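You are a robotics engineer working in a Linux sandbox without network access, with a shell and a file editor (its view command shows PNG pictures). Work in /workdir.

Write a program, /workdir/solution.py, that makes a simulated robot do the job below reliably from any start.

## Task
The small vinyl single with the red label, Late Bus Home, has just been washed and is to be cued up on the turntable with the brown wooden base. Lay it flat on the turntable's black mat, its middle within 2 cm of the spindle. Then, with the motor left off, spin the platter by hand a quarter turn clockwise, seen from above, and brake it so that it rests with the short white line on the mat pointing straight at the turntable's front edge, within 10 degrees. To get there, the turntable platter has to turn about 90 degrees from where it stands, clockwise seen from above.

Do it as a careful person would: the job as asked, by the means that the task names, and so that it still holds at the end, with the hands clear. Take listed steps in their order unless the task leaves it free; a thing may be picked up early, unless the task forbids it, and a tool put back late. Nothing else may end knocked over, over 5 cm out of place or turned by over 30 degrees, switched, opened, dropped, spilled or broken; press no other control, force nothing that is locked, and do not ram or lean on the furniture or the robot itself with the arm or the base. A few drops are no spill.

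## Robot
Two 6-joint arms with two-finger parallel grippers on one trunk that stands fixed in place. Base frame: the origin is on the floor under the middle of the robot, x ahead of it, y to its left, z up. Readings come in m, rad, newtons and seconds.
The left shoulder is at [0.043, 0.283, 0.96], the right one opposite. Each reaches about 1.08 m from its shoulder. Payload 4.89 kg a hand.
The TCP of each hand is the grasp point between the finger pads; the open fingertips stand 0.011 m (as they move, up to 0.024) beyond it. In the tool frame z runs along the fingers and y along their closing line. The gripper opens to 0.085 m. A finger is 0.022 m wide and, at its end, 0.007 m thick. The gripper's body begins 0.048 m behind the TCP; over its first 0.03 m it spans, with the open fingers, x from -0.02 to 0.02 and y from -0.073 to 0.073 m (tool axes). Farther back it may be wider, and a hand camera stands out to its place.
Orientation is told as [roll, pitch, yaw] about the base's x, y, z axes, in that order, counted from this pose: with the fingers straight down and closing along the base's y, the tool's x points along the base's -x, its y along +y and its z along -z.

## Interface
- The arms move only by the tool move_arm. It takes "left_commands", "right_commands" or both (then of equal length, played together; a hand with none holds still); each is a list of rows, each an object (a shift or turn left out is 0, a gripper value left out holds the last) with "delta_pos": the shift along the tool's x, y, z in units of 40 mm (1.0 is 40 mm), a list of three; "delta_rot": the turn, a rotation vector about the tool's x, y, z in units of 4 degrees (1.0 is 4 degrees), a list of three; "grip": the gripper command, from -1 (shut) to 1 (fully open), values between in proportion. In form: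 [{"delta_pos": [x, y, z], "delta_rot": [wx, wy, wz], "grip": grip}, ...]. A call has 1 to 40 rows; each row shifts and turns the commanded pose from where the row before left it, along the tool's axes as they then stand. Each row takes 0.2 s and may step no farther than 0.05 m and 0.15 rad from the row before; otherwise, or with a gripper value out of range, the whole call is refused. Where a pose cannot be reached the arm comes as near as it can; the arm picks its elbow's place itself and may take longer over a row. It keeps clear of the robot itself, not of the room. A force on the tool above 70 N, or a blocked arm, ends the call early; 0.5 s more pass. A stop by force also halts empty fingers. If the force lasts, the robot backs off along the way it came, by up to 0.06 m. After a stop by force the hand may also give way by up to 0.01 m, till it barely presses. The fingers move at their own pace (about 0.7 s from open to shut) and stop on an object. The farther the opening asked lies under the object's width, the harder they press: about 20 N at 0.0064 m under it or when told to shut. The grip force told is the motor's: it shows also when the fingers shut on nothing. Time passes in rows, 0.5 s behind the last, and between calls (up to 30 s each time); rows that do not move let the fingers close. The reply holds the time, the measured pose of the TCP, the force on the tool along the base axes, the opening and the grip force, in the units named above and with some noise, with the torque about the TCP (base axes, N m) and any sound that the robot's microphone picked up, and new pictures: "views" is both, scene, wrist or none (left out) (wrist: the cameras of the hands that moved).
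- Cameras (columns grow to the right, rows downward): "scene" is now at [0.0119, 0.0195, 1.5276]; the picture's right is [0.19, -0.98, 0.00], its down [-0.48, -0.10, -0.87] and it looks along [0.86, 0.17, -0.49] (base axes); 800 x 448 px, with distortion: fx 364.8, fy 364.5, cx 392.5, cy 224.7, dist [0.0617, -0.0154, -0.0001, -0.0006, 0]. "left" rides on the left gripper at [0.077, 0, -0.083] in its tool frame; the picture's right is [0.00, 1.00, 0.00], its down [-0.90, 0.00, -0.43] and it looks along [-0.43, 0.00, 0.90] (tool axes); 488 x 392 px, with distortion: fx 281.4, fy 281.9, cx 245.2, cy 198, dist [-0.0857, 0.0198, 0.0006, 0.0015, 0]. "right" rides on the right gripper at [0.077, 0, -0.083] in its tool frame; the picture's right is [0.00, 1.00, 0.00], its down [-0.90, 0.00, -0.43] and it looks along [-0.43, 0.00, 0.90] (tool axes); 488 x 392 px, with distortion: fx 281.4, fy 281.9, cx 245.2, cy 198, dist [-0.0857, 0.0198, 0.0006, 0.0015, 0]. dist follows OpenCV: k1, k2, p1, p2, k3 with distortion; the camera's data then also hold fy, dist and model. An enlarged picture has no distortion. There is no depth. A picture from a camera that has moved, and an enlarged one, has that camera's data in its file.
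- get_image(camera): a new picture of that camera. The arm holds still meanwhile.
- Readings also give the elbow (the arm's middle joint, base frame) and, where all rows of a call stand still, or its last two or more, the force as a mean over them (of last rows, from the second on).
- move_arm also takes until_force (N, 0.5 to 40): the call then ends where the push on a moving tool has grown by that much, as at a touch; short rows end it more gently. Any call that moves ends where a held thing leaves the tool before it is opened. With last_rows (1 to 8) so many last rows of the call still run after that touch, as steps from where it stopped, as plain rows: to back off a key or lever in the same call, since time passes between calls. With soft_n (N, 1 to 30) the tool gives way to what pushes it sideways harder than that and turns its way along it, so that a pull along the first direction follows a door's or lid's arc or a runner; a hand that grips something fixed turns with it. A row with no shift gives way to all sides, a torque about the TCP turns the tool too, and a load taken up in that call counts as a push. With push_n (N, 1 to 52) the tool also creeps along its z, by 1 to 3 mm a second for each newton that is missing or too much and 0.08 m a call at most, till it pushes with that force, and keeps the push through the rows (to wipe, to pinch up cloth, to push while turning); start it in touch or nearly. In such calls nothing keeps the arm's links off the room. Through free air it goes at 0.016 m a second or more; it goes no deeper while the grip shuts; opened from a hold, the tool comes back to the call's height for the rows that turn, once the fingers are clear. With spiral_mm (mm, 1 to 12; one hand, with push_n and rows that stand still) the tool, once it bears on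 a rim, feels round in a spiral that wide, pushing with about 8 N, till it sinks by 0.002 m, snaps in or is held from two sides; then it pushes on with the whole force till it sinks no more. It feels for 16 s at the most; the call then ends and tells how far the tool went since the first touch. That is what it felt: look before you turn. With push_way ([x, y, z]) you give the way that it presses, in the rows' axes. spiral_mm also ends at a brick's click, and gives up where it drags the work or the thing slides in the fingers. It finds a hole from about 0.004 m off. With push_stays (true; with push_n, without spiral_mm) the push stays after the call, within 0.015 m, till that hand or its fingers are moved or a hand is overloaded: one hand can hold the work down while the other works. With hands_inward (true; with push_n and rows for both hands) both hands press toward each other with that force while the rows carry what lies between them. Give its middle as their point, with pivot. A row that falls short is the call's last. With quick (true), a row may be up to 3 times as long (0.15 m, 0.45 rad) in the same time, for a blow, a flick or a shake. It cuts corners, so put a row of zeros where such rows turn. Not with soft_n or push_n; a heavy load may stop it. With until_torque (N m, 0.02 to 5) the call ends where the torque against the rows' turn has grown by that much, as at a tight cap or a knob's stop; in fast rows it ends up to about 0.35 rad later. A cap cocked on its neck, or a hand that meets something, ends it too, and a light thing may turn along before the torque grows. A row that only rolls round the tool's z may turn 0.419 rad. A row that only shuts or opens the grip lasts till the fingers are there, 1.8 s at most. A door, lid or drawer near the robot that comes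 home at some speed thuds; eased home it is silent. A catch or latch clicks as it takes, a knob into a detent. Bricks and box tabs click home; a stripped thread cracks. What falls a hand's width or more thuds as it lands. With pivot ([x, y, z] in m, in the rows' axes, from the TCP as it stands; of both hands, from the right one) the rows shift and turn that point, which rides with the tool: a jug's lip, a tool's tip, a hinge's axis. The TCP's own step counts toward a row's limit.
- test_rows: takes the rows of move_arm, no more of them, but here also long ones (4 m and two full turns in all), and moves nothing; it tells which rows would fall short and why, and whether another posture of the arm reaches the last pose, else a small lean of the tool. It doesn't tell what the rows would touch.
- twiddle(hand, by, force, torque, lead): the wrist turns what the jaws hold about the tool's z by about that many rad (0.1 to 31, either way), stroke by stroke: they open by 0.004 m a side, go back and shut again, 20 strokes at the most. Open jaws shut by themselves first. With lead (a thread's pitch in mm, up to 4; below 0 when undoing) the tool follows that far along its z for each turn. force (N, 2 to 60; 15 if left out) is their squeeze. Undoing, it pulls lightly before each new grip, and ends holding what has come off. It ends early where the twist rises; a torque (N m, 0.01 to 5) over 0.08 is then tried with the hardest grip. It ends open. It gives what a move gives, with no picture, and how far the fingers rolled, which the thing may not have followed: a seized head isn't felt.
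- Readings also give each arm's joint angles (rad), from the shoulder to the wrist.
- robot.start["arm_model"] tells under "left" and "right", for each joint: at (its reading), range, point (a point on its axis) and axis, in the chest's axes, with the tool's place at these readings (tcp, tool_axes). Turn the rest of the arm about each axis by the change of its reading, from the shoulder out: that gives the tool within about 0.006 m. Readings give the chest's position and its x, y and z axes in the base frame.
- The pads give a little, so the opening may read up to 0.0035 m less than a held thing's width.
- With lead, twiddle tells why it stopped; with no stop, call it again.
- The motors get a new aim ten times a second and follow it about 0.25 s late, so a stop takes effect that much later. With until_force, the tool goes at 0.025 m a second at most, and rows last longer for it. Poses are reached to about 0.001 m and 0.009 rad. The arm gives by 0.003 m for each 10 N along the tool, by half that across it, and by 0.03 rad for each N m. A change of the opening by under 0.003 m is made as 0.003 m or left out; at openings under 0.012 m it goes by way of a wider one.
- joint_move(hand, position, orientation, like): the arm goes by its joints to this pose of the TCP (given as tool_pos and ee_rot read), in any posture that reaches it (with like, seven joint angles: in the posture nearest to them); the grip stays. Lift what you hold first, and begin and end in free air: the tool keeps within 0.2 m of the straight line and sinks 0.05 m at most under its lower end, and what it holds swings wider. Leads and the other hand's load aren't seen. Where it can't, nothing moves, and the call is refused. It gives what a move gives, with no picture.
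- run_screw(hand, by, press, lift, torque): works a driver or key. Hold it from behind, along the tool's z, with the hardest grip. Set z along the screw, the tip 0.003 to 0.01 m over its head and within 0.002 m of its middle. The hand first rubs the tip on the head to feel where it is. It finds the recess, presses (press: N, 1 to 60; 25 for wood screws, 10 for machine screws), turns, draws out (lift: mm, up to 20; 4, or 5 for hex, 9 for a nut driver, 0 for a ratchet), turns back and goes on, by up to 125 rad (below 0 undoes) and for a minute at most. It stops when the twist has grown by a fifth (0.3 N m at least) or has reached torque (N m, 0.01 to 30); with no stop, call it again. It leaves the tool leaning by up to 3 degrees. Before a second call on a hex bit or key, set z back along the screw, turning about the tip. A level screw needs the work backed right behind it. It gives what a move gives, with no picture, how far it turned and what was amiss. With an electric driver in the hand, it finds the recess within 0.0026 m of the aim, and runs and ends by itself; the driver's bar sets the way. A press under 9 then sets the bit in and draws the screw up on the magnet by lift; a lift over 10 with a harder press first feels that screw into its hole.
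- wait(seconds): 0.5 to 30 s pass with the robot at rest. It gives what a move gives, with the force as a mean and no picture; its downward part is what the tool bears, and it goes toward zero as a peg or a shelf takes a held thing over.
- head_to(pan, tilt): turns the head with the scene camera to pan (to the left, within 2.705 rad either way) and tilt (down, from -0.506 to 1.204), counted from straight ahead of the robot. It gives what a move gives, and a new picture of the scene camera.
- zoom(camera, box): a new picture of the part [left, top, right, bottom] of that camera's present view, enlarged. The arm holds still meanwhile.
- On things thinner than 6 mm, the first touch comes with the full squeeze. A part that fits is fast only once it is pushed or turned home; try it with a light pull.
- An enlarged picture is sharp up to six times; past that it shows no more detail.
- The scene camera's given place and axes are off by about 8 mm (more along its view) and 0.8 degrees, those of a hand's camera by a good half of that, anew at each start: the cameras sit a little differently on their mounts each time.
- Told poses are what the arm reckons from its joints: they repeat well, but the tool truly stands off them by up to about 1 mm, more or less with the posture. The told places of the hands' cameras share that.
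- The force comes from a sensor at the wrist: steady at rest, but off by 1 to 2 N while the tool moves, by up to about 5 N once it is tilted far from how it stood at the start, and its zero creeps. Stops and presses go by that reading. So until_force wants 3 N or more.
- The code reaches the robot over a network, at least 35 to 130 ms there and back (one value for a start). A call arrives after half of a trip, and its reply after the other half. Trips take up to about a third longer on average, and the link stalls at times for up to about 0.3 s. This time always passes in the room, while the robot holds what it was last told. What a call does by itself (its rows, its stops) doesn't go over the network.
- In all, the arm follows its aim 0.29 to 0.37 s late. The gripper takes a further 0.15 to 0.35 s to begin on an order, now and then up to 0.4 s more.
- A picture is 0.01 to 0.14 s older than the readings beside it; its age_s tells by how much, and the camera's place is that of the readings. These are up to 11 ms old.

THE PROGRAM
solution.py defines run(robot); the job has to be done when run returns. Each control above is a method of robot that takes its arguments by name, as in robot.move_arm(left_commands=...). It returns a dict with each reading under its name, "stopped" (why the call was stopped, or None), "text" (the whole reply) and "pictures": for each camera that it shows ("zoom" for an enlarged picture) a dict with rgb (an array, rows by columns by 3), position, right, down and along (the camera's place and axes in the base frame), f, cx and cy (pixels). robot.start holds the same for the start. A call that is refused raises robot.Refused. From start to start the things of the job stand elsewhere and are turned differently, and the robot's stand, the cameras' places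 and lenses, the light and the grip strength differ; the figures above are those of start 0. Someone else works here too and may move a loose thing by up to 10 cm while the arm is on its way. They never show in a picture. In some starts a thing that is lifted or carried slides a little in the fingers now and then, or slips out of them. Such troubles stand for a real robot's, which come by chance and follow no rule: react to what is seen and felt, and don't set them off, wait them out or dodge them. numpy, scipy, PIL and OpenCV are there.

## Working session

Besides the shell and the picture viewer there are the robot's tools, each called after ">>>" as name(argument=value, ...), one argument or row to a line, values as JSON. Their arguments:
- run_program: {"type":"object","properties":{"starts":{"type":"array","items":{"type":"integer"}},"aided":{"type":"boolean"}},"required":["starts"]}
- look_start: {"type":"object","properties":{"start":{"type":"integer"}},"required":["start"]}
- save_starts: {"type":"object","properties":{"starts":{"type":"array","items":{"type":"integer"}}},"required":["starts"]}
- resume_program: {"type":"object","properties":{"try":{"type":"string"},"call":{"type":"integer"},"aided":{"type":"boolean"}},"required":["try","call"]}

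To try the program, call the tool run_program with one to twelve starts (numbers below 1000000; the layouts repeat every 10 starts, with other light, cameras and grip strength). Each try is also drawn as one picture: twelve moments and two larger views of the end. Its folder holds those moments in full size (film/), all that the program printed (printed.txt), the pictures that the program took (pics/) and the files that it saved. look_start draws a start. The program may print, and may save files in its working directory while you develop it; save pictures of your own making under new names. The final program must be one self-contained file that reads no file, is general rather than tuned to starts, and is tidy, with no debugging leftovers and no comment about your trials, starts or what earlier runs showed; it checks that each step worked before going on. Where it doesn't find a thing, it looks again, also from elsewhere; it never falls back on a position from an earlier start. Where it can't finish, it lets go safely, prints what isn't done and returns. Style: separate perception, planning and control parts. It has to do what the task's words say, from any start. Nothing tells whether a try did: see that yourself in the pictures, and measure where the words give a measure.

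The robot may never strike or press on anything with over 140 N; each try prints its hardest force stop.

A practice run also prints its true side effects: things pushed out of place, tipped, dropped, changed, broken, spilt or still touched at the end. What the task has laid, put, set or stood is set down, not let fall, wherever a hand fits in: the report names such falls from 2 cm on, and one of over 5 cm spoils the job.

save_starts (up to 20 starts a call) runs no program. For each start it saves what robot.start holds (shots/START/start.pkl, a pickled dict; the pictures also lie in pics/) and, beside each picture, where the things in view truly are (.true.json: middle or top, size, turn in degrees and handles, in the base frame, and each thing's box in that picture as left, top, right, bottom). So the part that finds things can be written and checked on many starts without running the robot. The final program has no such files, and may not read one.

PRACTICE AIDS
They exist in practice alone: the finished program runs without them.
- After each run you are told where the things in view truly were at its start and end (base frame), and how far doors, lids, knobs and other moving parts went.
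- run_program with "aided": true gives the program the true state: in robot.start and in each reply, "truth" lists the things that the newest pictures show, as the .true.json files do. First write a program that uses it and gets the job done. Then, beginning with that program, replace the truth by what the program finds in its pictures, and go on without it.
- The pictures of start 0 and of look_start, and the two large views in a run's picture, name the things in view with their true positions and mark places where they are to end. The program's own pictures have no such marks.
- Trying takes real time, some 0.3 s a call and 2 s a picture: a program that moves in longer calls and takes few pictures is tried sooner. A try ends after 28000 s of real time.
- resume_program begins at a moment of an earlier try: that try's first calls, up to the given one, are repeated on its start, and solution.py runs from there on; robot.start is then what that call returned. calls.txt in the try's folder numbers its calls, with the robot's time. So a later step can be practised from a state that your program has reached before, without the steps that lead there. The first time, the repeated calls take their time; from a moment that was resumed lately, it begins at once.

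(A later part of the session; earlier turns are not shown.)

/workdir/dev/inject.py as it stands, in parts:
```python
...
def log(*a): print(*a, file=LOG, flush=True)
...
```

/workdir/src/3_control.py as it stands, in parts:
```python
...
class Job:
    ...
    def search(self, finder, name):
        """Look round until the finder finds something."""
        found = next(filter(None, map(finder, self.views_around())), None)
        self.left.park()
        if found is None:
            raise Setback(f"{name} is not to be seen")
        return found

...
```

>>> run_program(
  starts=[420,424,425,427,407],
  aided=true,
)

```text
start 420: the program ran to its end; ended at 139 s after 92 calls; force stops 0; side effects: none; picture: runs/016_start420/film.png
truly, at the start (base frame, m): vinyl single middle [0.8, 0.22, 0.933], turned 180.0 degrees; turntable mat top [0.81, -0.18, 0.914], turned -90.0 degrees; turntable platter middle [0.81, -0.18, 0.906], turned to 0.0 degrees (shut 0.0, open 360.0); washer motor switch middle [0.675, 0.31, 0.922], turned to -7.0 degrees (shut -7.0, open 7.0); washer vacuum switch middle [0.675, 0.25, 0.922], turned to -7.0 degrees (shut -7.0, open 7.0); fluid pump button middle [0.678, 0.19, 0.923], slid to -0.0 (shut 0.0, open 0.008); duplicator rewind button middle [0.689, 0.41, 0.898], slid to -0.0 (shut 0.0, open 0.003); copy start button middle [0.689, 0.445, 0.898], slid to -0.0 (shut 0.0, open 0.003); washer platter middle [0.8, 0.22, 0.926], turned to 0.0 degrees (shut 0.0, open 360.0); record washer middle [0.78, 0.19, 0.905], turned -90.0 degrees; velvet lip middle [0.768, 0.085, 0.937], slid to -0.0 (shut 0.0, open 0.003); suction wand middle [0.819, 0.085, 0.947], turned to 0.0 degrees (shut 0.0, open 72.0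); cassette duplicator middle [0.75, 0.52, 0.858], turned -90.0 degrees; duplicator power switch middle [0.687, 0.625, 0.9], turned to -7.0 degrees (shut -7.0, open 7.0); turntable motor switch middle [0.675, -0.04, 0.902], turned to -7.0 degrees (shut -7.0, open 7.0); turntable speed switch middle [0.675, -0.32, 0.902], turned to -7.0 degrees (shut -7.0, open 7.0)
truly, at the end (base frame, m): vinyl single middle [0.809, -0.182, 0.915], turned 104.0 degrees; turntable mat top [0.81, -0.18, 0.914], turned 179.0 degrees; turntable platter middle [0.81, -0.18, 0.906], turned to 91.0 degrees (shut 0.0, open 360.0); record level knob middle [0.698, -0.545, 0.967], turned to 135.0 degrees (shut 0.0, open 270.0); copy start button middle [0.689, 0.445, 0.898], slid to -0.0 (shut 0.0, open 0.003); tape machine rewind button middle [0.7, -0.665, 0.962], slid to -0.0 (shut 0.0, open 0.003); duplicator rewind button middle [0.689, 0.41, 0.898], slid to -0.0 (shut 0.0, open 0.003); washer motor switch middle [0.675, 0.31, 0.922], turned to -7.0 degrees (shut -7.0, open 7.0); turntable speed switch middle [0.675, -0.32, 0.902], turned to -7.0 degrees (shut -7.0, open 7.0); duplicator power switch middle [0.687, 0.625, 0.9], turned to -7.0 degrees (shut -7.0, open 7.0); tape machine fast forward button middle [0.7, -0.711, 0.962], slid to -0.0 (shut 0.0, open 0.003); washer vacuum switch middle [0.675, 0.25, 0.922], turned to -7.0 degrees (shut -7.0, open 7.0); tape machine play button middle [0.7, -0.757, 0.962], slid to -0.0 (shut 0.0, open 0.003)
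truly, parts that move: turntable platter turns from 0 (shut) to 360 (open) degrees: 0 at the start, -0.1 to 91.1 on the way, 91 at the end; washer motor switch turns from -7 (shut) to 7 (open) degrees: -7 at the start, -7 to -7 on the way, -7 at the end; washer vacuum switch turns from -7 (shut) to 7 (open) degrees: -7 at the start, -7 to -7 on the way, -7 at the end; fluid pump button slides from 0 (shut) to 8 (open) mm: -0 at the start, -0 to -0 on the way, -0 at the end; duplicator rewind button slides from 0 (shut) to 3 (open) mm: -0 at the start, -0 to -0 on the way, -0 at the end; copy start button slides from 0 (shut) to 3 (open) mm: -0 at the start, -0 to -0 on the way, -0 at the end; washer platter turns from 0 (shut) to 360 (open) degrees: 0 at the start, 0 to 0.3 on the way, 0.3 at the end; velvet lip slides from 0 (shut) to 3 (open) mm: -0 at the start, -0 to 2.7 on the way, -0 at the end
FAULT ('loosen', 0.08)
Setback: the single has slipped out of the fingers.
Done: the single lies on the mat and the white line points at the front.

start 424: the program ran to its end; ended at 140 s after 93 calls; force stops 0; side effects: none; picture: runs/016_start424/film.png
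truly, at the start (base frame, m): vinyl single middle [0.8, 0.22, 0.933], turned 180.0 degrees; turntable mat top [0.81, -0.18, 0.914], turned -90.0 degrees; turntable platter middle [0.81, -0.18, 0.906], turned to 0.0 degrees (shut 0.0, open 360.0); washer vacuum switch middle [0.675, 0.25, 0.922], turned to -7.0 degrees (shut -7.0, open 7.0); fluid pump button middle [0.678, 0.19, 0.923], slid to -0.0 (shut 0.0, open 0.008); washer motor switch middle [0.675, 0.31, 0.922], turned to -7.0 degrees (shut -7.0, open 7.0); turntable motor switch middle [0.675, -0.04, 0.902], turned to -7.0 degrees (shut -7.0, open 7.0); turntable speed switch middle [0.675, -0.32, 0.902], turned to -7.0 degrees (shut -7.0, open 7.0); duplicator rewind button middle [0.689, 0.41, 0.898], slid to -0.0 (shut 0.0, open 0.003); washer platter middle [0.8, 0.22, 0.926], turned to 0.0 degrees (shut 0.0, open 360.0); velvet lip middle [0.768, 0.085, 0.937], slid to -0.0 (shut 0.0, open 0.003); copy start button middle [0.689, 0.445, 0.898], slid to -0.0 (shut 0.0, open 0.003); record washer middle [0.78, 0.19, 0.905], turned -90.0 degrees; suction wand middle [0.819, 0.085, 0.947], turned to 0.0 degrees (shut 0.0, open 72.0); tone arm middle [0.84, -0.38, 0.948], turned to 9.0 degrees (shut 0.0, open 9.0)
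truly, at the end (base frame, m): vinyl single middle [0.808, -0.18, 0.915], turned 34.0 degrees; turntable mat top [0.81, -0.18, 0.914], turned 180.0 degrees; turntable platter middle [0.81, -0.18, 0.906], turned to 90.5 degrees (shut 0.0, open 360.0); record level knob middle [0.698, -0.545, 0.967], turned to 135.0 degrees (shut 0.0, open 270.0); copy start button middle [0.689, 0.445, 0.898], slid to -0.0 (shut 0.0, open 0.003); duplicator rewind button middle [0.689, 0.41, 0.898], slid to -0.0 (shut 0.0, open 0.003); tape machine rewind button middle [0.7, -0.665, 0.962], slid to -0.0 (shut 0.0, open 0.003); washer motor switch middle [0.675, 0.31, 0.922], turned to -7.0 degrees (shut -7.0, open 7.0); turntable speed switch middle [0.675, -0.32, 0.902], turned to -7.0 degrees (shut -7.0, open 7.0); duplicator power switch middle [0.687, 0.625, 0.9], turned to -7.0 degrees (shut -7.0, open 7.0); tape machine fast forward button middle [0.7, -0.711, 0.962], slid to -0.0 (shut 0.0, open 0.003); washer vacuum switch middle [0.675, 0.25, 0.922], turned to -7.0 degrees (shut -7.0, open 7.0); tape machine play button middle [0.7, -0.757, 0.962], slid to -0.0 (shut 0.0, open 0.003)
truly, parts that move: turntable platter turns from 0 (shut) to 360 (open) degrees: 0 at the start, 0 to 90.5 on the way, 90.5 at the end; washer vacuum switch turns from -7 (shut) to 7 (open) degrees: -7 at the start, -7 to -7 on the way, -7 at the end; fluid pump button slides from 0 (shut) to 8 (open) mm: -0 at the start, -0 to -0 on the way, -0 at the end; washer motor switch turns from -7 (shut) to 7 (open) degrees: -7 at the start, -7 to -7 on the way, -7 at the end; turntable motor switch turns from -7 (shut) to 7 (open) degrees: -7 at the start, -7 to -7 on the way, -7 at the end; turntable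 speed switch turns from -7 (shut) to 7 (open) degrees: -7 at the start, -7 to -7 on the way, -7 at the end; duplicator rewind button slides from 0 (shut) to 3 (open) mm: -0 at the start, -0 to -0 on the way, -0 at the end; washer platter turns from 0 (shut) to 360 (open) degrees: 0 at the start, 0 to 0 on the way, -0 at the end
FAULT ('loosen', 0.55)
Setback: the single has slipped out of the fingers.
Done: the single lies on the mat and the white line points at the front.

start 425: the program ran to its end; ended at 140 s after 89 calls; force stops 0; side effects: none; picture: runs/016_start425/film.png
truly, at the start (base frame, m): vinyl single middle [0.8, 0.22, 0.933], turned 180.0 degrees; turntable mat top [0.81, -0.18, 0.914], turned -90.0 degrees; turntable platter middle [0.81, -0.18, 0.906], turned to 0.0 degrees (shut 0.0, open 360.0); washer vacuum switch middle [0.675, 0.25, 0.922], turned to -7.0 degrees (shut -7.0, open 7.0); fluid pump button middle [0.678, 0.19, 0.923], slid to -0.0 (shut 0.0, open 0.008); turntable speed switch middle [0.675, -0.32, 0.902], turned to -7.0 degrees (shut -7.0, open 7.0); washer motor switch middle [0.675, 0.31, 0.922], turned to -7.0 degrees (shut -7.0, open 7.0); turntable motor switch middle [0.675, -0.04, 0.902], turned to -7.0 degrees (shut -7.0, open 7.0); duplicator rewind button middle [0.689, 0.41, 0.898], slid to -0.0 (shut 0.0, open 0.003); velvet lip middle [0.768, 0.085, 0.937], slid to -0.0 (shut 0.0, open 0.003); washer platter middle [0.8, 0.22, 0.926], turned to 0.0 degrees (shut 0.0, open 360.0); copy start button middle [0.689, 0.445, 0.898], slid to -0.0 (shut 0.0, open 0.003); tone arm middle [0.84, -0.38, 0.948], turned to 9.0 degrees (shut 0.0, open 9.0); record washer middle [0.78, 0.19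, 0.905], turned -90.0 degrees; suction wand middle [0.819, 0.085, 0.947], turned to 0.0 degrees (shut 0.0, open 72.0); record level knob middle [0.698, -0.545, 0.967], turned to 135.0 degrees (shut 0.0, open 270.0)
truly, at the end (base frame, m): vinyl single middle [0.81, -0.18, 0.915], turned 30.0 degrees; turntable mat top [0.81, -0.18, 0.914], turned -179.0 degrees; turntable platter middle [0.81, -0.18, 0.906], turned to 89.4 degrees (shut 0.0, open 360.0); record level knob middle [0.698, -0.545, 0.967], turned to 135.0 degrees (shut 0.0, open 270.0); copy start button middle [0.689, 0.445, 0.898], slid to -0.0 (shut 0.0, open 0.003); duplicator rewind button middle [0.689, 0.41, 0.898], slid to -0.0 (shut 0.0, open 0.003); tape machine rewind button middle [0.7, -0.665, 0.962], slid to -0.0 (shut 0.0, open 0.003); washer motor switch middle [0.675, 0.31, 0.922], turned to -7.0 degrees (shut -7.0, open 7.0); turntable speed switch middle [0.675, -0.32, 0.902], turned to -7.0 degrees (shut -7.0, open 7.0); duplicator power switch middle [0.687, 0.625, 0.9], turned to -7.0 degrees (shut -7.0, open 7.0); tape machine fast forward button middle [0.7, -0.711, 0.962], slid to -0.0 (shut 0.0, open 0.003); washer vacuum switch middle [0.675, 0.25, 0.922], turned to -7.0 degrees (shut -7.0, open 7.0); tape machine play button middle [0.7, -0.757, 0.962], slid to -0.0 (shut 0.0, open 0.003)
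truly, parts that move: turntable platter turns from 0 (shut) to 360 (open) degrees: 0 at the start, 0 to 90 on the way, 89.4 at the end; washer vacuum switch turns from -7 (shut) to 7 (open) degrees: -7 at the start, -7 to -7 on the way, -7 at the end; fluid pump button slides from 0 (shut) to 8 (open) mm: -0 at the start, -0 to -0 on the way, -0 at the end; turntable speed switch turns from -7 (shut) to 7 (open) degrees: -7 at the start, -7 to -7 on the way, -7 at the end; washer motor switch turns from -7 (shut) to 7 (open) degrees: -7 at the start, -7 to -7 on the way, -7 at the end; turntable motor switch turns from -7 (shut) to 7 (open) degrees: -7 at the start, -7 to -7 on the way, -7 at the end; duplicator rewind button slides from 0 (shut) to 3 (open) mm: -0 at the start, -0 to -0 on the way, -0 at the end; velvet lip slides from 0 (shut) to 3 (open) mm: -0 at the start, -0 to -0 on the way, -0 at the end
FAULT ('loosen', 0.62)
Setback: the single has slipped out of the fingers.
Done: the single lies on the mat and the white line points at the front.

start 427: the program ran to its end; ended at 300 s after 209 calls; force stops 0; side effects: none; picture: runs/016_start427/film.png
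truly, at the start (base frame, m): vinyl single middle [0.8, 0.17, 0.933], turned 180.0 degrees; turntable mat top [0.81, -0.23, 0.914], turned -90.0 degrees; turntable platter middle [0.81, -0.23, 0.906], turned to 0.0 degrees (shut 0.0, open 360.0); washer vacuum switch middle [0.675, 0.2, 0.922], turned to -7.0 degrees (shut -7.0, open 7.0); fluid pump button middle [0.678, 0.14, 0.923], slid to -0.0 (shut 0.0, open 0.008); washer motor switch middle [0.675, 0.26, 0.922], turned to -7.0 degrees (shut -7.0, open 7.0); duplicator rewind button middle [0.689, 0.36, 0.898], slid to -0.0 (shut 0.0, open 0.003); velvet lip middle [0.768, 0.035, 0.937], slid to -0.0 (shut 0.0, open 0.003); washer platter middle [0.8, 0.17, 0.926], turned to 0.0 degrees (shut 0.0, open 360.0); copy start button middle [0.689, 0.395, 0.898], slid to -0.0 (shut 0.0, open 0.003); turntable speed switch middle [0.675, -0.37, 0.902], turned to -7.0 degrees (shut -7.0, open 7.0); record washer middle [0.78, 0.14, 0.905], turned -90.0 degrees; suction wand middle [0.819, 0.035, 0.947], turned to 0.0 degrees (shut 0.0, open 72.0); turntable motor switch middle [0.675, -0.09, 0.902], turned to -7.0 degrees (shut -7.0, open 7.0); record level knob middle [0.698, -0.595, 0.967], turned to 135.0 degrees (shut 0.0, open 270.0)
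truly, at the end (base frame, m): vinyl single middle [1.089, -0.097, 0.823], turned 176.0 degrees; turntable mat top [0.81, -0.23, 0.914], turned -99.0 degrees; turntable platter middle [0.81, -0.23, 0.906], turned to 9.1 degrees (shut 0.0, open 360.0); record level knob middle [0.698, -0.595, 0.967], turned to 135.0 degrees (shut 0.0, open 270.0); turntable speed switch middle [0.675, -0.37, 0.902], turned to -7.0 degrees (shut -7.0, open 7.0); duplicator power switch middle [0.687, 0.575, 0.9], turned to -7.0 degrees (shut -7.0, open 7.0); copy start button middle [0.689, 0.395, 0.898], slid to -0.0 (shut 0.0, open 0.003); duplicator rewind button middle [0.689, 0.36, 0.898], slid to -0.0 (shut 0.0, open 0.003); tape machine rewind button middle [0.7, -0.715, 0.962], slid to -0.0 (shut 0.0, open 0.003); washer motor switch middle [0.675, 0.26, 0.922], turned to -7.0 degrees (shut -7.0, open 7.0); erase button middle [0.68, 0.69, 0.888], slid to -0.0 (shut 0.0, open 0.003); tape machine fast forward button middle [0.7, -0.761, 0.962], slid to -0.0 (shut 0.0, open 0.003)
truly, parts that move: turntable platter turns from 0 (shut) to 360 (open) degrees: 0 at the start, 0 to 9.1 on the way, 9.1 at the end; washer vacuum switch turns from -7 (shut) to 7 (open) degrees: -7 at the start, -7 to -7 on the way, -7 at the end; fluid pump button slides from 0 (shut) to 8 (open) mm: -0 at the start, -0 to -0 on the way, -0 at the end; washer motor switch turns from -7 (shut) to 7 (open) degrees: -7 at the start, -7 to -7 on the way, -7 at the end; duplicator rewind button slides from 0 (shut) to 3 (open) mm: -0 at the start, -0 to -0 on the way, -0 at the end; velvet lip slides from 0 (shut) to 3 (open) mm: -0 at the start, -0 to -0 on the way, -0 at the end; washer platter turns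 from 0 (shut) to 360 (open) degrees: 0 at the start, 0 to 0 on the way, 0 at the end; copy start button slides from 0 (shut) to 3 (open) mm: -0 at the start, -0 to -0 on the way, -0 at the end
FAULT ('loosen', 0.78)
Setback: the single has slipped out of the fingers.
Setback: the left hand was stopped: stopped in row 2 (left hand): the held thing left the tool; the commanded pose is now the measured one.
Setback: the fingers shut without the single between them.
Setback: the fingers shut without the single between them.
Setback: the fingers shut without the single between them.
Setback: the fingers shut without the single between them.
Setback: there is no room to get a finger under the single.
Setback: there is no room to get a finger under the single.
Not done: the single is not laid on the mat, and the platter is not turned.

start 407: the program ran to its end; ended at 155 s after 105 calls; force stops 0; side effects: none; picture: runs/016_start407/film.png
truly, at the start (base frame, m): vinyl single middle [0.8, 0.17, 0.933], turned 180.0 degrees; turntable mat top [0.81, -0.23, 0.914], turned -90.0 degrees; turntable platter middle [0.81, -0.23, 0.906], turned to 0.0 degrees (shut 0.0, open 360.0); washer vacuum switch middle [0.675, 0.2, 0.922], turned to -7.0 degrees (shut -7.0, open 7.0); washer motor switch middle [0.675, 0.26, 0.922], turned to -7.0 degrees (shut -7.0, open 7.0); fluid pump button middle [0.678, 0.14, 0.923], slid to -0.0 (shut 0.0, open 0.008); turntable speed switch middle [0.675, -0.37, 0.902], turned to -7.0 degrees (shut -7.0, open 7.0); duplicator rewind button middle [0.689, 0.36, 0.898], slid to -0.0 (shut 0.0, open 0.003); turntable motor switch middle [0.675, -0.09, 0.902], turned to -7.0 degrees (shut -7.0, open 7.0);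 washer platter middle [0.8, 0.17, 0.926], turned to 0.0 degrees (shut 0.0, open 360.0); copy start button middle [0.689, 0.395, 0.898], slid to -0.0 (shut 0.0, open 0.003); velvet lip middle [0.768, 0.035, 0.937], slid to -0.0 (shut 0.0, open 0.003); record washer middle [0.78, 0.14, 0.905], turned -90.0 degrees; suction wand middle [0.819, 0.035, 0.947], turned to 0.0 degrees (shut 0.0, open 72.0)
truly, at the end (base frame, m): vinyl single middle [0.811, -0.23, 0.915], turned 91.0 degrees; turntable mat top [0.81, -0.23, 0.914], turned -180.0 degrees; turntable platter middle [0.81, -0.23, 0.906], turned to 89.8 degrees (shut 0.0, open 360.0); record level knob middle [0.698, -0.595, 0.967], turned to 135.0 degrees (shut 0.0, open 270.0); turntable speed switch middle [0.675, -0.37, 0.902], turned to -7.0 degrees (shut -7.0, open 7.0); duplicator power switch middle [0.687, 0.575, 0.9], turned to -7.0 degrees (shut -7.0, open 7.0); copy start button middle [0.689, 0.395, 0.898], slid to -0.0 (shut 0.0, open 0.003); duplicator rewind button middle [0.689, 0.36, 0.898], slid to -0.0 (shut 0.0, open 0.003); tape machine rewind button middle [0.7, -0.715, 0.962], slid to -0.0 (shut 0.0, open 0.003); washer motor switch middle [0.675, 0.26, 0.922], turned to -7.0 degrees (shut -7.0, open 7.0); erase button middle [0.68, 0.69, 0.888], slid to -0.0 (shut 0.0, open 0.003); tape machine fast forward button middle [0.7, -0.761, 0.962], slid to -0.0 (shut 0.0, open 0.003)
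truly, parts that move: turntable platter turns from 0 (shut) to 360 (open) degrees: 0 at the start, -0.1 to 89.9 on the way, 89.8 at the end; washer vacuum switch turns from -7 (shut) to 7 (open) degrees: -7 at the start, -7 to -7 on the way, -7 at the end; washer motor switch turns from -7 (shut) to 7 (open) degrees: -7 at the start, -7 to -7 on the way, -7 at the end; fluid pump button slides from 0 (shut) to 8 (open) mm: -0 at the start, -0 to -0 on the way, -0 at the end; turntable speed switch turns from -7 (shut) to 7 (open) degrees: -7 at the start, -7 to -7 on the way, -7 at the end; duplicator rewind button slides from 0 (shut) to 3 (open) mm: -0 at the start, -0 to -0 on the way, -0 at the end; turntable motor switch turns from -7 (shut) to 7 (open) degrees: -7 at the start, -7 to -7 on the way, -7 at the end; washer platter turns from 0 (shut) to 360 (open) degrees: 0 at the start, 0 to 0.2 on the way, 0.2 at the end
FAULT ('move', (-0.02, -0.05))
Setback: forced drop.
Setback: the left hand was stopped: stopped in row 7 (left hand): the held thing left the tool; the commanded pose is now the measured one.
Setback: the left hand was stopped: stopped in row 5 (left hand): the held thing left the tool; the commanded pose is now the measured one.
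Done: the single lies on the mat and the white line points at the front.
```

```bash
cd /workdir; ls runs | tail -8; grep -nE "SURVEY|PICK|take|set_down|draw|drop" runs/016_start427/log.txt | cut -c1-230 | head -90
```

```text
015_start427
015_start428
015_start429
016_start407
016_start420
016_start424
016_start425
016_start427
20:SURVEY [0.8   0.17  0.933] 0.2 [ 0.002 -0.001  1.   ] truth ([0.8, 0.17, 0.933], 0) mat [ 0.809 -0.23   0.912]
21:PICK (np.float64(-90.0), np.float64(25.0), np.float64(0.00301006403815518))
22:lay_single/take/open_to 25.4 l [0.7966, 0.3167, 1.0279] [-0.9, 1.0, 0.3] 0.0221 ([0.8, 0.17, 0.933], 0) 0.0 
23:take/move/follow 27.2 l [0.8008, 0.2863, 0.9821] [-1.0, 1.8, 0.1] 0.0221 ([0.8, 0.17, 0.933], 0) 0.0 
24:take/check_unmoved/from_hand None get_image ([0.8, 0.17, 0.933], 0) 0.0 
25:lay_single/take/follow 29.4 l [0.8006, 0.2865, 0.9471] [-1.0, 1.6, 1.2] 0.0221 ([0.8, 0.17, 0.933], 0) 0.0 
26:take/move/follow 32.3 l [0.8009, 0.2402, 0.9471] [-1.0, 2.1, 0.4] 0.0221 ([0.8, 0.167, 0.936], 4) 0.0 
27:take/move/follow 33.8 l [0.8009, 0.2403, 0.9603] [-1.0, 1.7, 0.4] 0.0221 ([0.8, 0.165, 0.939], 9) 0.0 
28:lay_single/take/open_to 35.2 l [0.8009, 0.2401, 0.9605] [-0.9, 1.5, 0.8] 0.0026 ([0.8, 0.164, 0.942], 14) 0.0 
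29:take/move/follow 36.5 l [0.8007, 0.2405, 0.9901] [-0.4, 1.7, -0.2] 0.0026 ([0.8, 0.164, 0.971], 14) 0.0 
30:set_down/move/follow 38.2 l [0.8009, 0.2385, 1.0566] [-0.9, 1.4, -0.2] 0.0026 ([0.8, 0.164, 1.033], 18) 0.0 
31:set_down/move/follow 41.5 l [0.8081, -0.076, 1.0632] [-1.2, 1.8, 0.2] 0.0026 ([0.807, -0.148, 1.032], 24) 0.0 
32:lay_single/set_down/open_to 42.7 l [0.808, -0.0758, 1.0631] [-1.3, 1.6, 0.9] 0.0122 ([0.806, -0.122, 0.915], 0) -0.0 
33:_run_code/lay_single/set_down 43.8 wait ([0.806, -0.122, 0.915], 0) -0.0 
35:set_down/move/follow 45.7 l [0.8081, -0.0766, 1.0652] [-0.4, 1.5, 0.4] 0.0122 ([0.806, -0.122, 0.915], 0) -0.0 
51:SURVEY [ 0.803 -0.12   0.917] 0.2 [ 0.004 -0.001  1.   ] truth ([0.806, -0.122, 0.915], 0) mat [ 0.808 -0.229  0.914]
52:PICK (np.float64(-45.0), np.float64(40.0), np.float64(0.002135342757100595))
53:lay_single/take/open_to 67.8 l [0.7606, -0.0322, 1.0578] [-0.9, 0.1, -0.5] 0.0218 ([0.806, -0.122, 0.915], 0) -0.0 
54:take/move/follow 70.0 l [0.7269, -0.0414, 0.969] [-1.4, 0.1, -0.7] 0.0218 ([0.806, -0.122, 0.915], 0) -0.0 
55:take/check_unmoved/from_hand None get_image ([0.806, -0.122, 0.915], 0) -0.0 
56:lay_single/take/follow 72.2 l [0.727, -0.0412, 0.9345] [-1.0, 1.0, 0.5] 0.0218 ([0.806, -0.122, 0.915], 0) -0.0 
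57:take/move/follow 74.7 l [0.7567, -0.0715, 0.9339] [-1.5, 1.1, -0.2] 0.0221 ([0.825, -0.13, 0.916], 1) 1.4 
58:take/move/follow 78.0 l [0.7676, -0.0823, 0.9931] [-1.1, 0.6, -1.4] 0.0218 ([0.837, -0.138, 0.946], 21) 3.5 
59:lay_single/take/open_to 79.4 l [0.7675, -0.0823, 0.9932] [-1.3, 0.2, -1.0] 0.0026 ([0.839, -0.141, 0.95], 24) 3.7 
60:take/move/follow 80.8 l [0.7676, -0.0824, 1.0231] [-0.8, 0.4, -0.9] 0.0 ([0.844, -0.115, 0.915], 0) 3.7 stopped in row 2 (left hand): the held thing left the tool; the comman
76:SURVEY [ 0.843 -0.114  0.916] 0.2 [ 0.003 -0.001  1.   ] truth ([0.844, -0.115, 0.915], 0) mat [ 0.809 -0.23   0.913]
77:PICK (np.float64(-30.0), np.float64(40.0), np.float64(0.0044203770683627075))
78:lay_single/take/open_to 102.6 l [0.797, -0.0247, 1.0586] [-1.3, 0.6, -0.1] 0.0224 ([0.844, -0.115, 0.915], 0) 3.7 
79:take/move/follow 105.1 l [0.7463, -0.059, 0.9672] [-1.1, -0.2, -0.6] 0.0224 ([0.844, -0.115, 0.915], 0) 3.7 
80:take/check_unmoved/from_hand None get_image ([0.844, -0.115, 0.915], 0) 3.7 
81:lay_single/take/follow 107.3 l [0.7472, -0.0588, 0.9333] [-1.0, 0.4, -1.1] 0.0224 ([0.844, -0.115, 0.915], 0) 3.7 
82:take/move/follow 109.8 l [0.7835, -0.08, 0.9334] [-1.3, 0.0, -0.3] 0.0224 ([0.863, -0.126, 0.915], 0) 5.4 
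83:take/move/follow 113.0 l [0.7976, -0.0884, 0.9918] [-0.8, 0.5, -0.6] 0.0224 ([0.893, -0.122, 0.915], 12) 7.7 
84:lay_single/take/open_to 114.5 l [0.7976, -0.0883, 0.9917] [-1.1, 0.4, -1.2] 0.0 ([0.893, -0.122, 0.915], 12) 7.7 
101:SURVEY [ 0.892 -0.122  0.914] 12.0 [0.126 0.165 0.978] truth ([0.893, -0.122, 0.915], 12) mat [ 0.809 -0.23   0.912]
102:PICK (np.float64(25.0), np.float64(51.0), np.float64(0.0016810376393945337))
103:lay_single/take/open_to 140.2 l [0.8471, -0.0336, 1.0561] [-1.2, 0.2, 0.0] 0.0218 ([0.893, -0.122, 0.915], 12) 7.7 
104:take/move/follow 144.4 l [0.8038, -0.1688, 0.9861] [-0.7, -0.3, -0.2] 0.0221 ([0.893, -0.122, 0.915], 12) 7.7 
105:take/check_unmoved/from_hand None get_image ([0.893, -0.122, 0.915], 12) 7.7 
106:lay_single/take/follow 146.6 l [0.8002, -0.174, 0.9519] [0.0, -0.9, -0.3] 0.0221 ([0.893, -0.122, 0.915], 12) 7.7 
107:take/move/follow 149.1 l [0.8357, -0.1539, 0.9439] [-1.1, -1.3, -0.7] 0.0221 ([0.913, -0.107, 0.911], 10) 7.7 
108:take/move/follow 152.4 l [0.8579, -0.1355, 1.0007] [-0.7, -0.9, -1.5] 0.0221 ([0.919, -0.101, 0.91], 9) 7.7 
109:lay_single/take/open_to 153.6 l [0.8579, -0.1353, 1.0009] [-0.6, -0.2, -1.0] 0.0 ([0.919, -0.101, 0.91], 9) 7.7 
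129:SURVEY [ 0.917 -0.1    0.911] 9.4 [0.094 0.133 0.987] truth ([0.919, -0.101, 0.91], 9) mat [ 0.808 -0.229  0.913]
130:PICK (np.float64(-23.0), np.float64(43.0), np.float64(0.005413024342670714))
131:lay_single/take/open_to 181.6 l [0.8745, -0.012, 1.0507] [-1.6, 0.7, -0.2] 0.0221 ([0.919, -0.101, 0.91], 9) 7.7 
132:take/move/follow 184.7 l [0.8153, -0.0641, 0.9683] [-1.2, -0.1, -0.5] 0.0221 ([0.919, -0.101, 0.91], 9) 7.7 
133:take/check_unmoved/from_hand None get_image ([0.919, -0.101, 0.91], 9) 7.7 
134:lay_single/take/follow 186.8 l [0.8113, -0.0688, 0.9339] [-0.8, 0.7, -0.6] 0.0221 ([0.919, -0.101, 0.91], 9) 7.7 
135:take/move/follow 189.3 l [0.8524, -0.0795, 0.9313] [-1.4, 0.4, -0.1] 0.0221 ([0.937, -0.103, 0.908], 9) 8.8 
136:take/move/follow 191.6 l [0.8655, -0.0768, 0.9677] [-1.5, 0.1, -1.1] 0.0221 ([0.957, -0.101, 0.905], 9) 9.0 
137:lay_single/take/open_to 192.9 l [0.8654, -0.0768, 0.9678] [-1.5, 0.3, -0.8] 0.0 ([0.957, -0.101, 0.905], 9) 9.0 
154:SURVEY [ 0.956 -0.101  0.906] 9.3 [0.131 0.095 0.987] truth ([0.957, -0.101, 0.905], 9) mat [ 0.809 -0.23   0.913]
155:PICK (np.float64(-20.0), np.float64(38.0), np.float64(0.002931827713965496))
156:lay_single/take/open_to 220.0 l [0.9109, -0.0118, 1.0471] [-2.1, 1.0, -1.0] 0.0218 ([0.957, -0.101, 0.905], 9) 9.0 
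157:take/move/follow 223.1 l [0.8526, -0.0671, 0.9666] [-1.1, -0.2, -1.0] 0.0218 ([0.957, -0.101, 0.905], 9) 9.0 
158:take/check_unmoved/from_hand None get_image ([0.957, -0.101, 0.905], 9) 9.0 
159:lay_single/take/follow 225.2 l [0.8475, -0.0709, 0.9327] [-1.5, 0.6, -0.4] 0.0218 ([0.957, -0.101, 0.905], 9) 9.0 
160:take/move/follow 227.9 l [0.8906, -0.0823, 0.9278] [-2.5, -0.5, -1.0] 0.0218 ([0.967, -0.102, 0.904], 13) 9.1 
161:take/move/follow 230.4 l [0.9033, -0.0801, 0.97] [-1.3, 0.1, -0.7] 0.0218 ([1.089, -0.097, 0.823], 0) 9.1 
162:lay_single/take/open_to 231.7 l [0.9028, -0.0798, 0.9695] [-1.6, 0.0, -0.1] 0.0 ([1.089, -0.097, 0.823], 0) 9.1 
189:SURVEY [ 1.085 -0.094  0.826] 0.5 [-0.007  0.004  1.   ] truth ([1.089, -0.097, 0.823], 0) mat [ 0.807 -0.228  0.914]
190:PICK None
222:SURVEY [ 1.083 -0.093  0.828] 1.4 [-0.024  0.007  1.   ] truth ([1.089, -0.097, 0.823], 0) mat [ 0.806 -0.227  0.915]
223:PICK None
```

View /workdir/runs/016_start427/film.png

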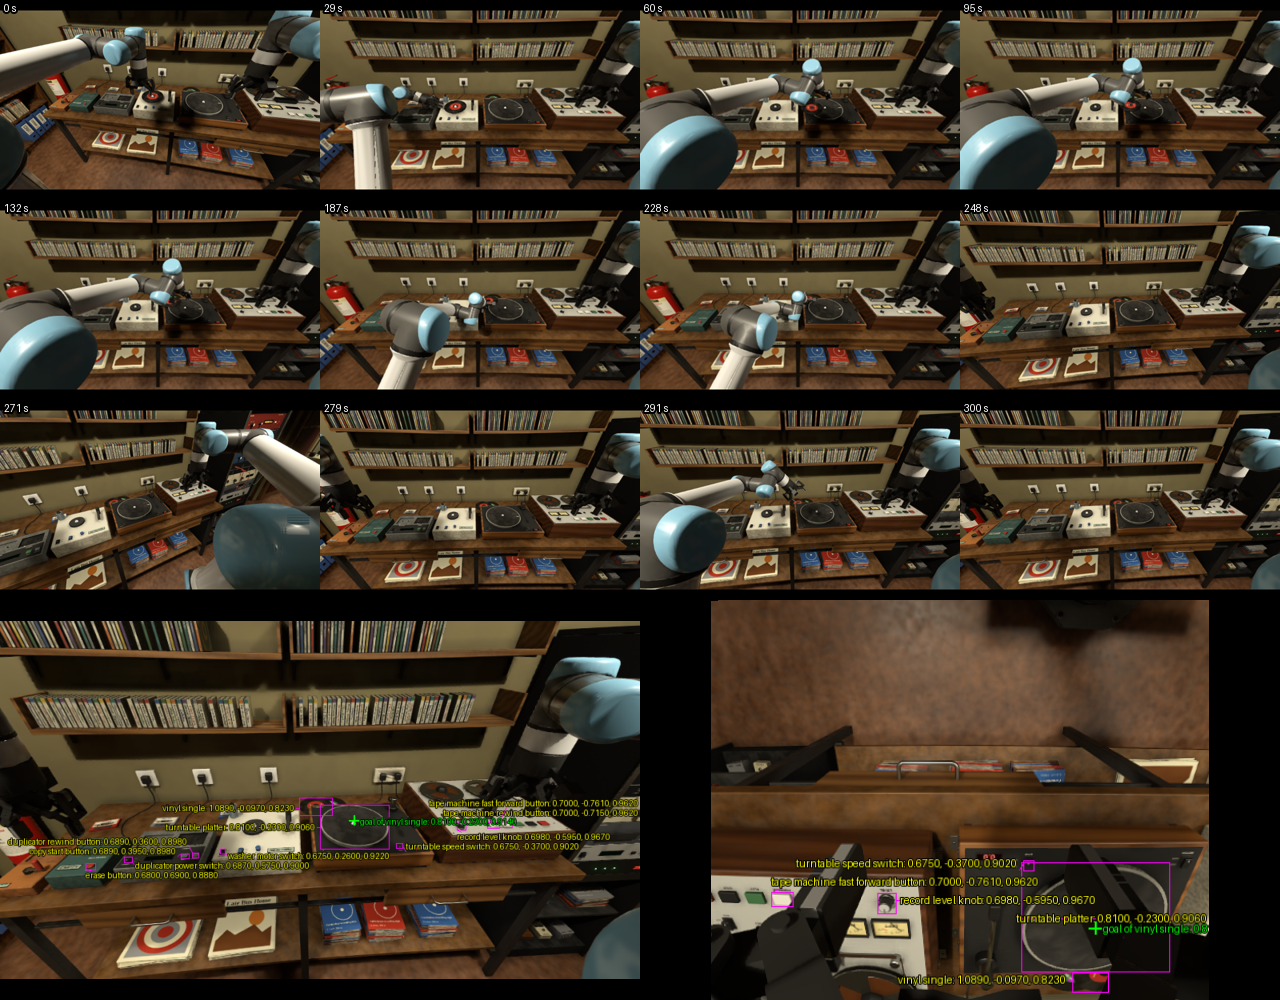

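```bash
cd /workdir; cat > dev/picks.py <<'EOF'
import re, sys, glob, numpy as np
for f in sorted(sum((glob.glob(f'runs/{p}*/log.txt') for p in sys.argv[1:]), [])):
    L = open(f).read().splitlines()
    for i, l in enumerate(L):
        if not l.startswith('PICK'): continue
        if 'None' in l: print(f[5:17], 'no pick', L[i-1][:40]); continue
        az, dip = re.findall(r'float64\(([-\d.]+)\)', l)[:2]
        seg = []
        for m in L[i+1:i+14]:
            if 'take' not in m: break
            seg.append(m)
        def disc(m):
            g = re.search(r'\(\[([-\d., ]+)\], (\d+)\)', m)
            return (np.array(eval(g.group(1))), int(g.group(2))) if g else (np.zeros(3), -1)
        if len(seg) < 7: continue
        d0, t0 = disc(seg[2])
        if abs(d0[2] - 0.933) < 0.0015 and t0 == 0: continue
        out = []
        for m in seg[4:]:
            d, t = disc(m); out.append(f'{1000*np.linalg.norm((d-d0)[:2]):.0f}mm/{t}d')
        w = re.search(r'\] ([\d.]+) \(', seg[-1])
        print(f[5:17], d0, t0, 'az', az, 'dip', dip, out, 'width', w and w.group(1))
EOF
python3 dev/picks.py 0 | cut -c1-170
```

```text
011_start204 no pick SURVEY [ 0.806 -0.039  0.914] 23.9 [-0.0
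011_start204 no pick SURVEY [ 0.806 -0.039  0.915] 23.9 [-0. 
011_start204 no pick SURVEY [ 0.806 -0.039  0.914] 23.9 [-0. 
011_start204 no pick SURVEY [ 0.806 -0.039  0.915] 23.9 [-0.0
011_start204 no pick SURVEY [ 0.807 -0.04   0.914] 23.9 [-0.0
011_start204 no pick SURVEY [ 0.806 -0.039  0.915] 23.9 [0.  
011_start204 no pick SURVEY [ 0.806 -0.04   0.914] 23.9 [-0. 
011_start208 [ 0.88  -0.215  0.927] 8 az -51.0 dip 41.0 ['14mm/7d', '28mm/25d', '31mm/28d', '28mm/32d'] width 0.002
013_start405 [0.75  0.225 0.94 ] 10 az -85.0 dip 27.0 ['16mm/8d', '19mm/16d', '21mm/19d', '21mm/19d'] width 0.0021
013_start406 [0.811 0.224 0.942] 16 az -82.0 dip 20.0 ['2mm/16d', '4mm/17d', '6mm/18d', '6mm/18d'] width 0.0019
013_start407 [0.779 0.123 0.937] 13 az -87.0 dip 45.0 ['23mm/12d', '36mm/27d', '37mm/30d', '33mm/39d'] width 0.0027
014_start407 [ 0.813 -0.25   0.927] 8 az -90.0 dip 40.0 ['23mm/7d', '35mm/21d', '39mm/24d', '35mm/29d'] width 0.002
014_start410 [ 0.82  -0.186  0.927] 8 az -94.0 dip 35.0 ['16mm/8d', '24mm/20d', '26mm/24d', '25mm/25d'] width 0.0024
014_start413 [0.745 0.093 0.948] 21 az 16.0 dip 29.0 ['6mm/21d', '21mm/30d', '23mm/33d', '23mm/33d', '23mm/33d', '23mm/33d', '23mm/33d', '28mm/27d'] width 0.0019
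015_start421 [0.726 0.061 0.944] 19 az 22.0 dip 19.0 ['2mm/18d', '3mm/21d', '5mm/20d', '5mm/20d'] width 0.0021
015_start422 [0.739 0.028 0.931] 23 az -51.0 dip 41.0 ['4mm/24d', '9mm/31d', '11mm/35d', '13mm/35d'] width 0.002
015_start423 [0.797 0.032 0.943] 32 az -80.0 dip 53.0 ['7mm/33d', '14mm/41d', '16mm/45d', '18mm/45d'] width 0.002
015_start424 [ 0.804 -0.01   0.916] 1 az -14.0 dip 40.0 ['22mm/1d', '37mm/24d', '40mm/24d', '38mm/30d'] width 0.0019
015_start425 [ 0.802 -0.009  0.916] 1 az -14.0 dip 40.0 ['24mm/1d', '40mm/23d', '44mm/24d', '35mm/36d'] width 0.0021
015_start425 [ 0.857 -0.021  0.916] 1 az -14.0 dip 40.0 ['22mm/1d', '39mm/1d', '39mm/1d'] width 0.0
015_start425 [ 0.895 -0.03   0.916] 1 az -14.0 dip 40.0 ['22mm/1d', '91mm/9d', '896mm/-1d'] width None
015_start425 no pick SURVEY [ 1.077 -0.035  0.823] 0.4 [-0.00
015_start425 no pick SURVEY [ 1.075 -0.035  0.825] 1.1 [-0.01
015_start425 no pick SURVEY [ 1.076 -0.035  0.823] 1.2 [-0.01
015_start425 no pick SURVEY [ 1.073 -0.033  0.825] 0.6 [-0.00
015_start426 [ 0.805 -0.052  0.915] 0 az -30.0 dip 40.0 ['25mm/0d', '25mm/0d', '41mm/20d', '45mm/23d', '41mm/28d'] width 0.002
015_start427 [ 0.809 -0.117  0.915] 0 az -45.0 dip 40.0 ['21mm/0d', '36mm/21d', '39mm/24d', '35mm/31d'] width 0.0026
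015_start428 no pick inspect/close_up/zoom None zoom ([0.855,
016_start407 [0.776 0.13  0.938] 14 az -85.0 dip 35.0 ['12mm/13d', '17mm/21d', '21mm/25d', '16mm/31d'] width 0.0035
016_start420 [0.786 0.179 0.938] 15 az -86.0 dip 37.0 ['17mm/13d', '23mm/22d', '24mm/22d', '24mm/26d', '21mm/31d'] width 0.0027
016_start424 [ 0.803 -0.006  0.934] 13 az -25.0 dip 32.0 ['23mm/10d', '27mm/17d', '30mm/21d', '28mm/25d'] width 0.0023
016_start425 [ 0.806 -0.033  0.916] 1 az -30.0 dip 40.0 ['25mm/1d', '41mm/21d', '44mm/24d', '38mm/32d'] width 0.0024
016_start427 [ 0.806 -0.122  0.915] 0 az -45.0 dip 40.0 ['21mm/1d', '35mm/21d', '38mm/24d', '39mm/0d'] width 0.0
016_start427 [ 0.844 -0.115  0.915] 0 az -30.0 dip 40.0 ['22mm/0d', '49mm/12d', '49mm/12d'] width 0.0
016_start427 [ 0.893 -0.122  0.915] 12 az 25.0 dip 51.0 ['25mm/10d', '33mm/9d', '33mm/9d'] width 0.0
016_start427 [ 0.919 -0.101  0.91 ] 9 az -23.0 dip 43.0 ['18mm/9d', '38mm/9d', '38mm/9d'] width 0.0
016_start427 [ 0.957 -0.101  0.905] 9 az -20.0 dip 38.0 ['10mm/13d', '132mm/0d', '132mm/0d'] width 0.0
016_start427 no pick SURVEY [ 1.085 -0.094  0.826] 0.5 [-0.00
016_start427 no pick SURVEY [ 1.083 -0.093  0.828] 1.4 [-0.02
```

```bash
cd /workdir; cat dev/tplan3.py; cp -r src /tmp/src_before_sink; grep -n "Pick\b\|plan_pick\|GRIP_DEPTH" src/*.py
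```

```text
import sys, types, pickle, numpy as np, time
src=''.join(open(f'/workdir/src/{n}').read() for n in ('0_head.py','1_perception.py','2_planning.py'))
m=types.ModuleType('m'); sys.modules['m']=m; exec(src,m.__dict__)
cases={'424':(4,[.804,-.01,.917],[0,-.014,1]),'427':(7,[.809,-.117,.916],[0,0,1]),'204':(4,[.807,-.041,.914],[0,.19,.98]),'425b':(5,[.857,-.021,.917],[0,-.014,1])}
for name,(lay,c,n) in cases.items():
    start=pickle.load(open(f'/workdir/shots/{lay}/start.pkl','rb'))
    arm=m.Arm(start,'left')
    dy=-.05 if lay in (1,7) else 0
    b=m.Bench(np.array([.8,.22+dy,.932]),np.array([.81,-.18+dy,.914]),np.pi)
    angles=pickle.load(open('/workdir/runs/015_start424/pick.pkl','rb'))[3]
    lab=m.Circle(np.array(c),m.unit(np.array(n,float)))
    print(name); print('      ',*[f'{a:4d}' for a in range(-90,76,15)])
    for dip in (15,20,25,32,40):
        r=[arm.room(b,angles,m.plan_pick(b,lab,np.radians(a),np.radians(dip)).poses,m.ENTRY_OPENING) for a in range(-90,76,15)]
        print(f'dip {dip}',*[f'{x*1000:4.0f}' if np.isfinite(x) else '   x' for x in r])
src/2_planning.py:7:GRIP_DEPTH = 0.034          # how far the rim goes in between the pads
src/2_planning.py:156:class Pick:
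src/2_planning.py:167:def plan_pick(bench, label, azimuth, dip):
src/2_planning.py:181:    return Pick(
src/2_planning.py:185:               on_pad(rim + (GRIP_DEPTH * np.sin(dip) - 0.0045) * normal + 0.004 * along,
src/2_planning.py:186:                      GRIP_DEPTH, entry, ENTRY_OPENING)],
src/2_planning.py:187:        level=[on_pad(raised, GRIP_DEPTH, grip, DISC_THICKNESS)])
src/2_planning.py:195:            pick = plan_pick(bench, label, azimuth, dip)
src/2_planning.py:228:             for slope, depth, dip in ((20, GRIP_DEPTH, 28), (12, 0.016, 34), (6, 0.010, 39),
src/3_control.py:292:        self.hold = np.array([0.0, 0.0, TIP + DISC_RADIUS - GRIP_DEPTH])
```

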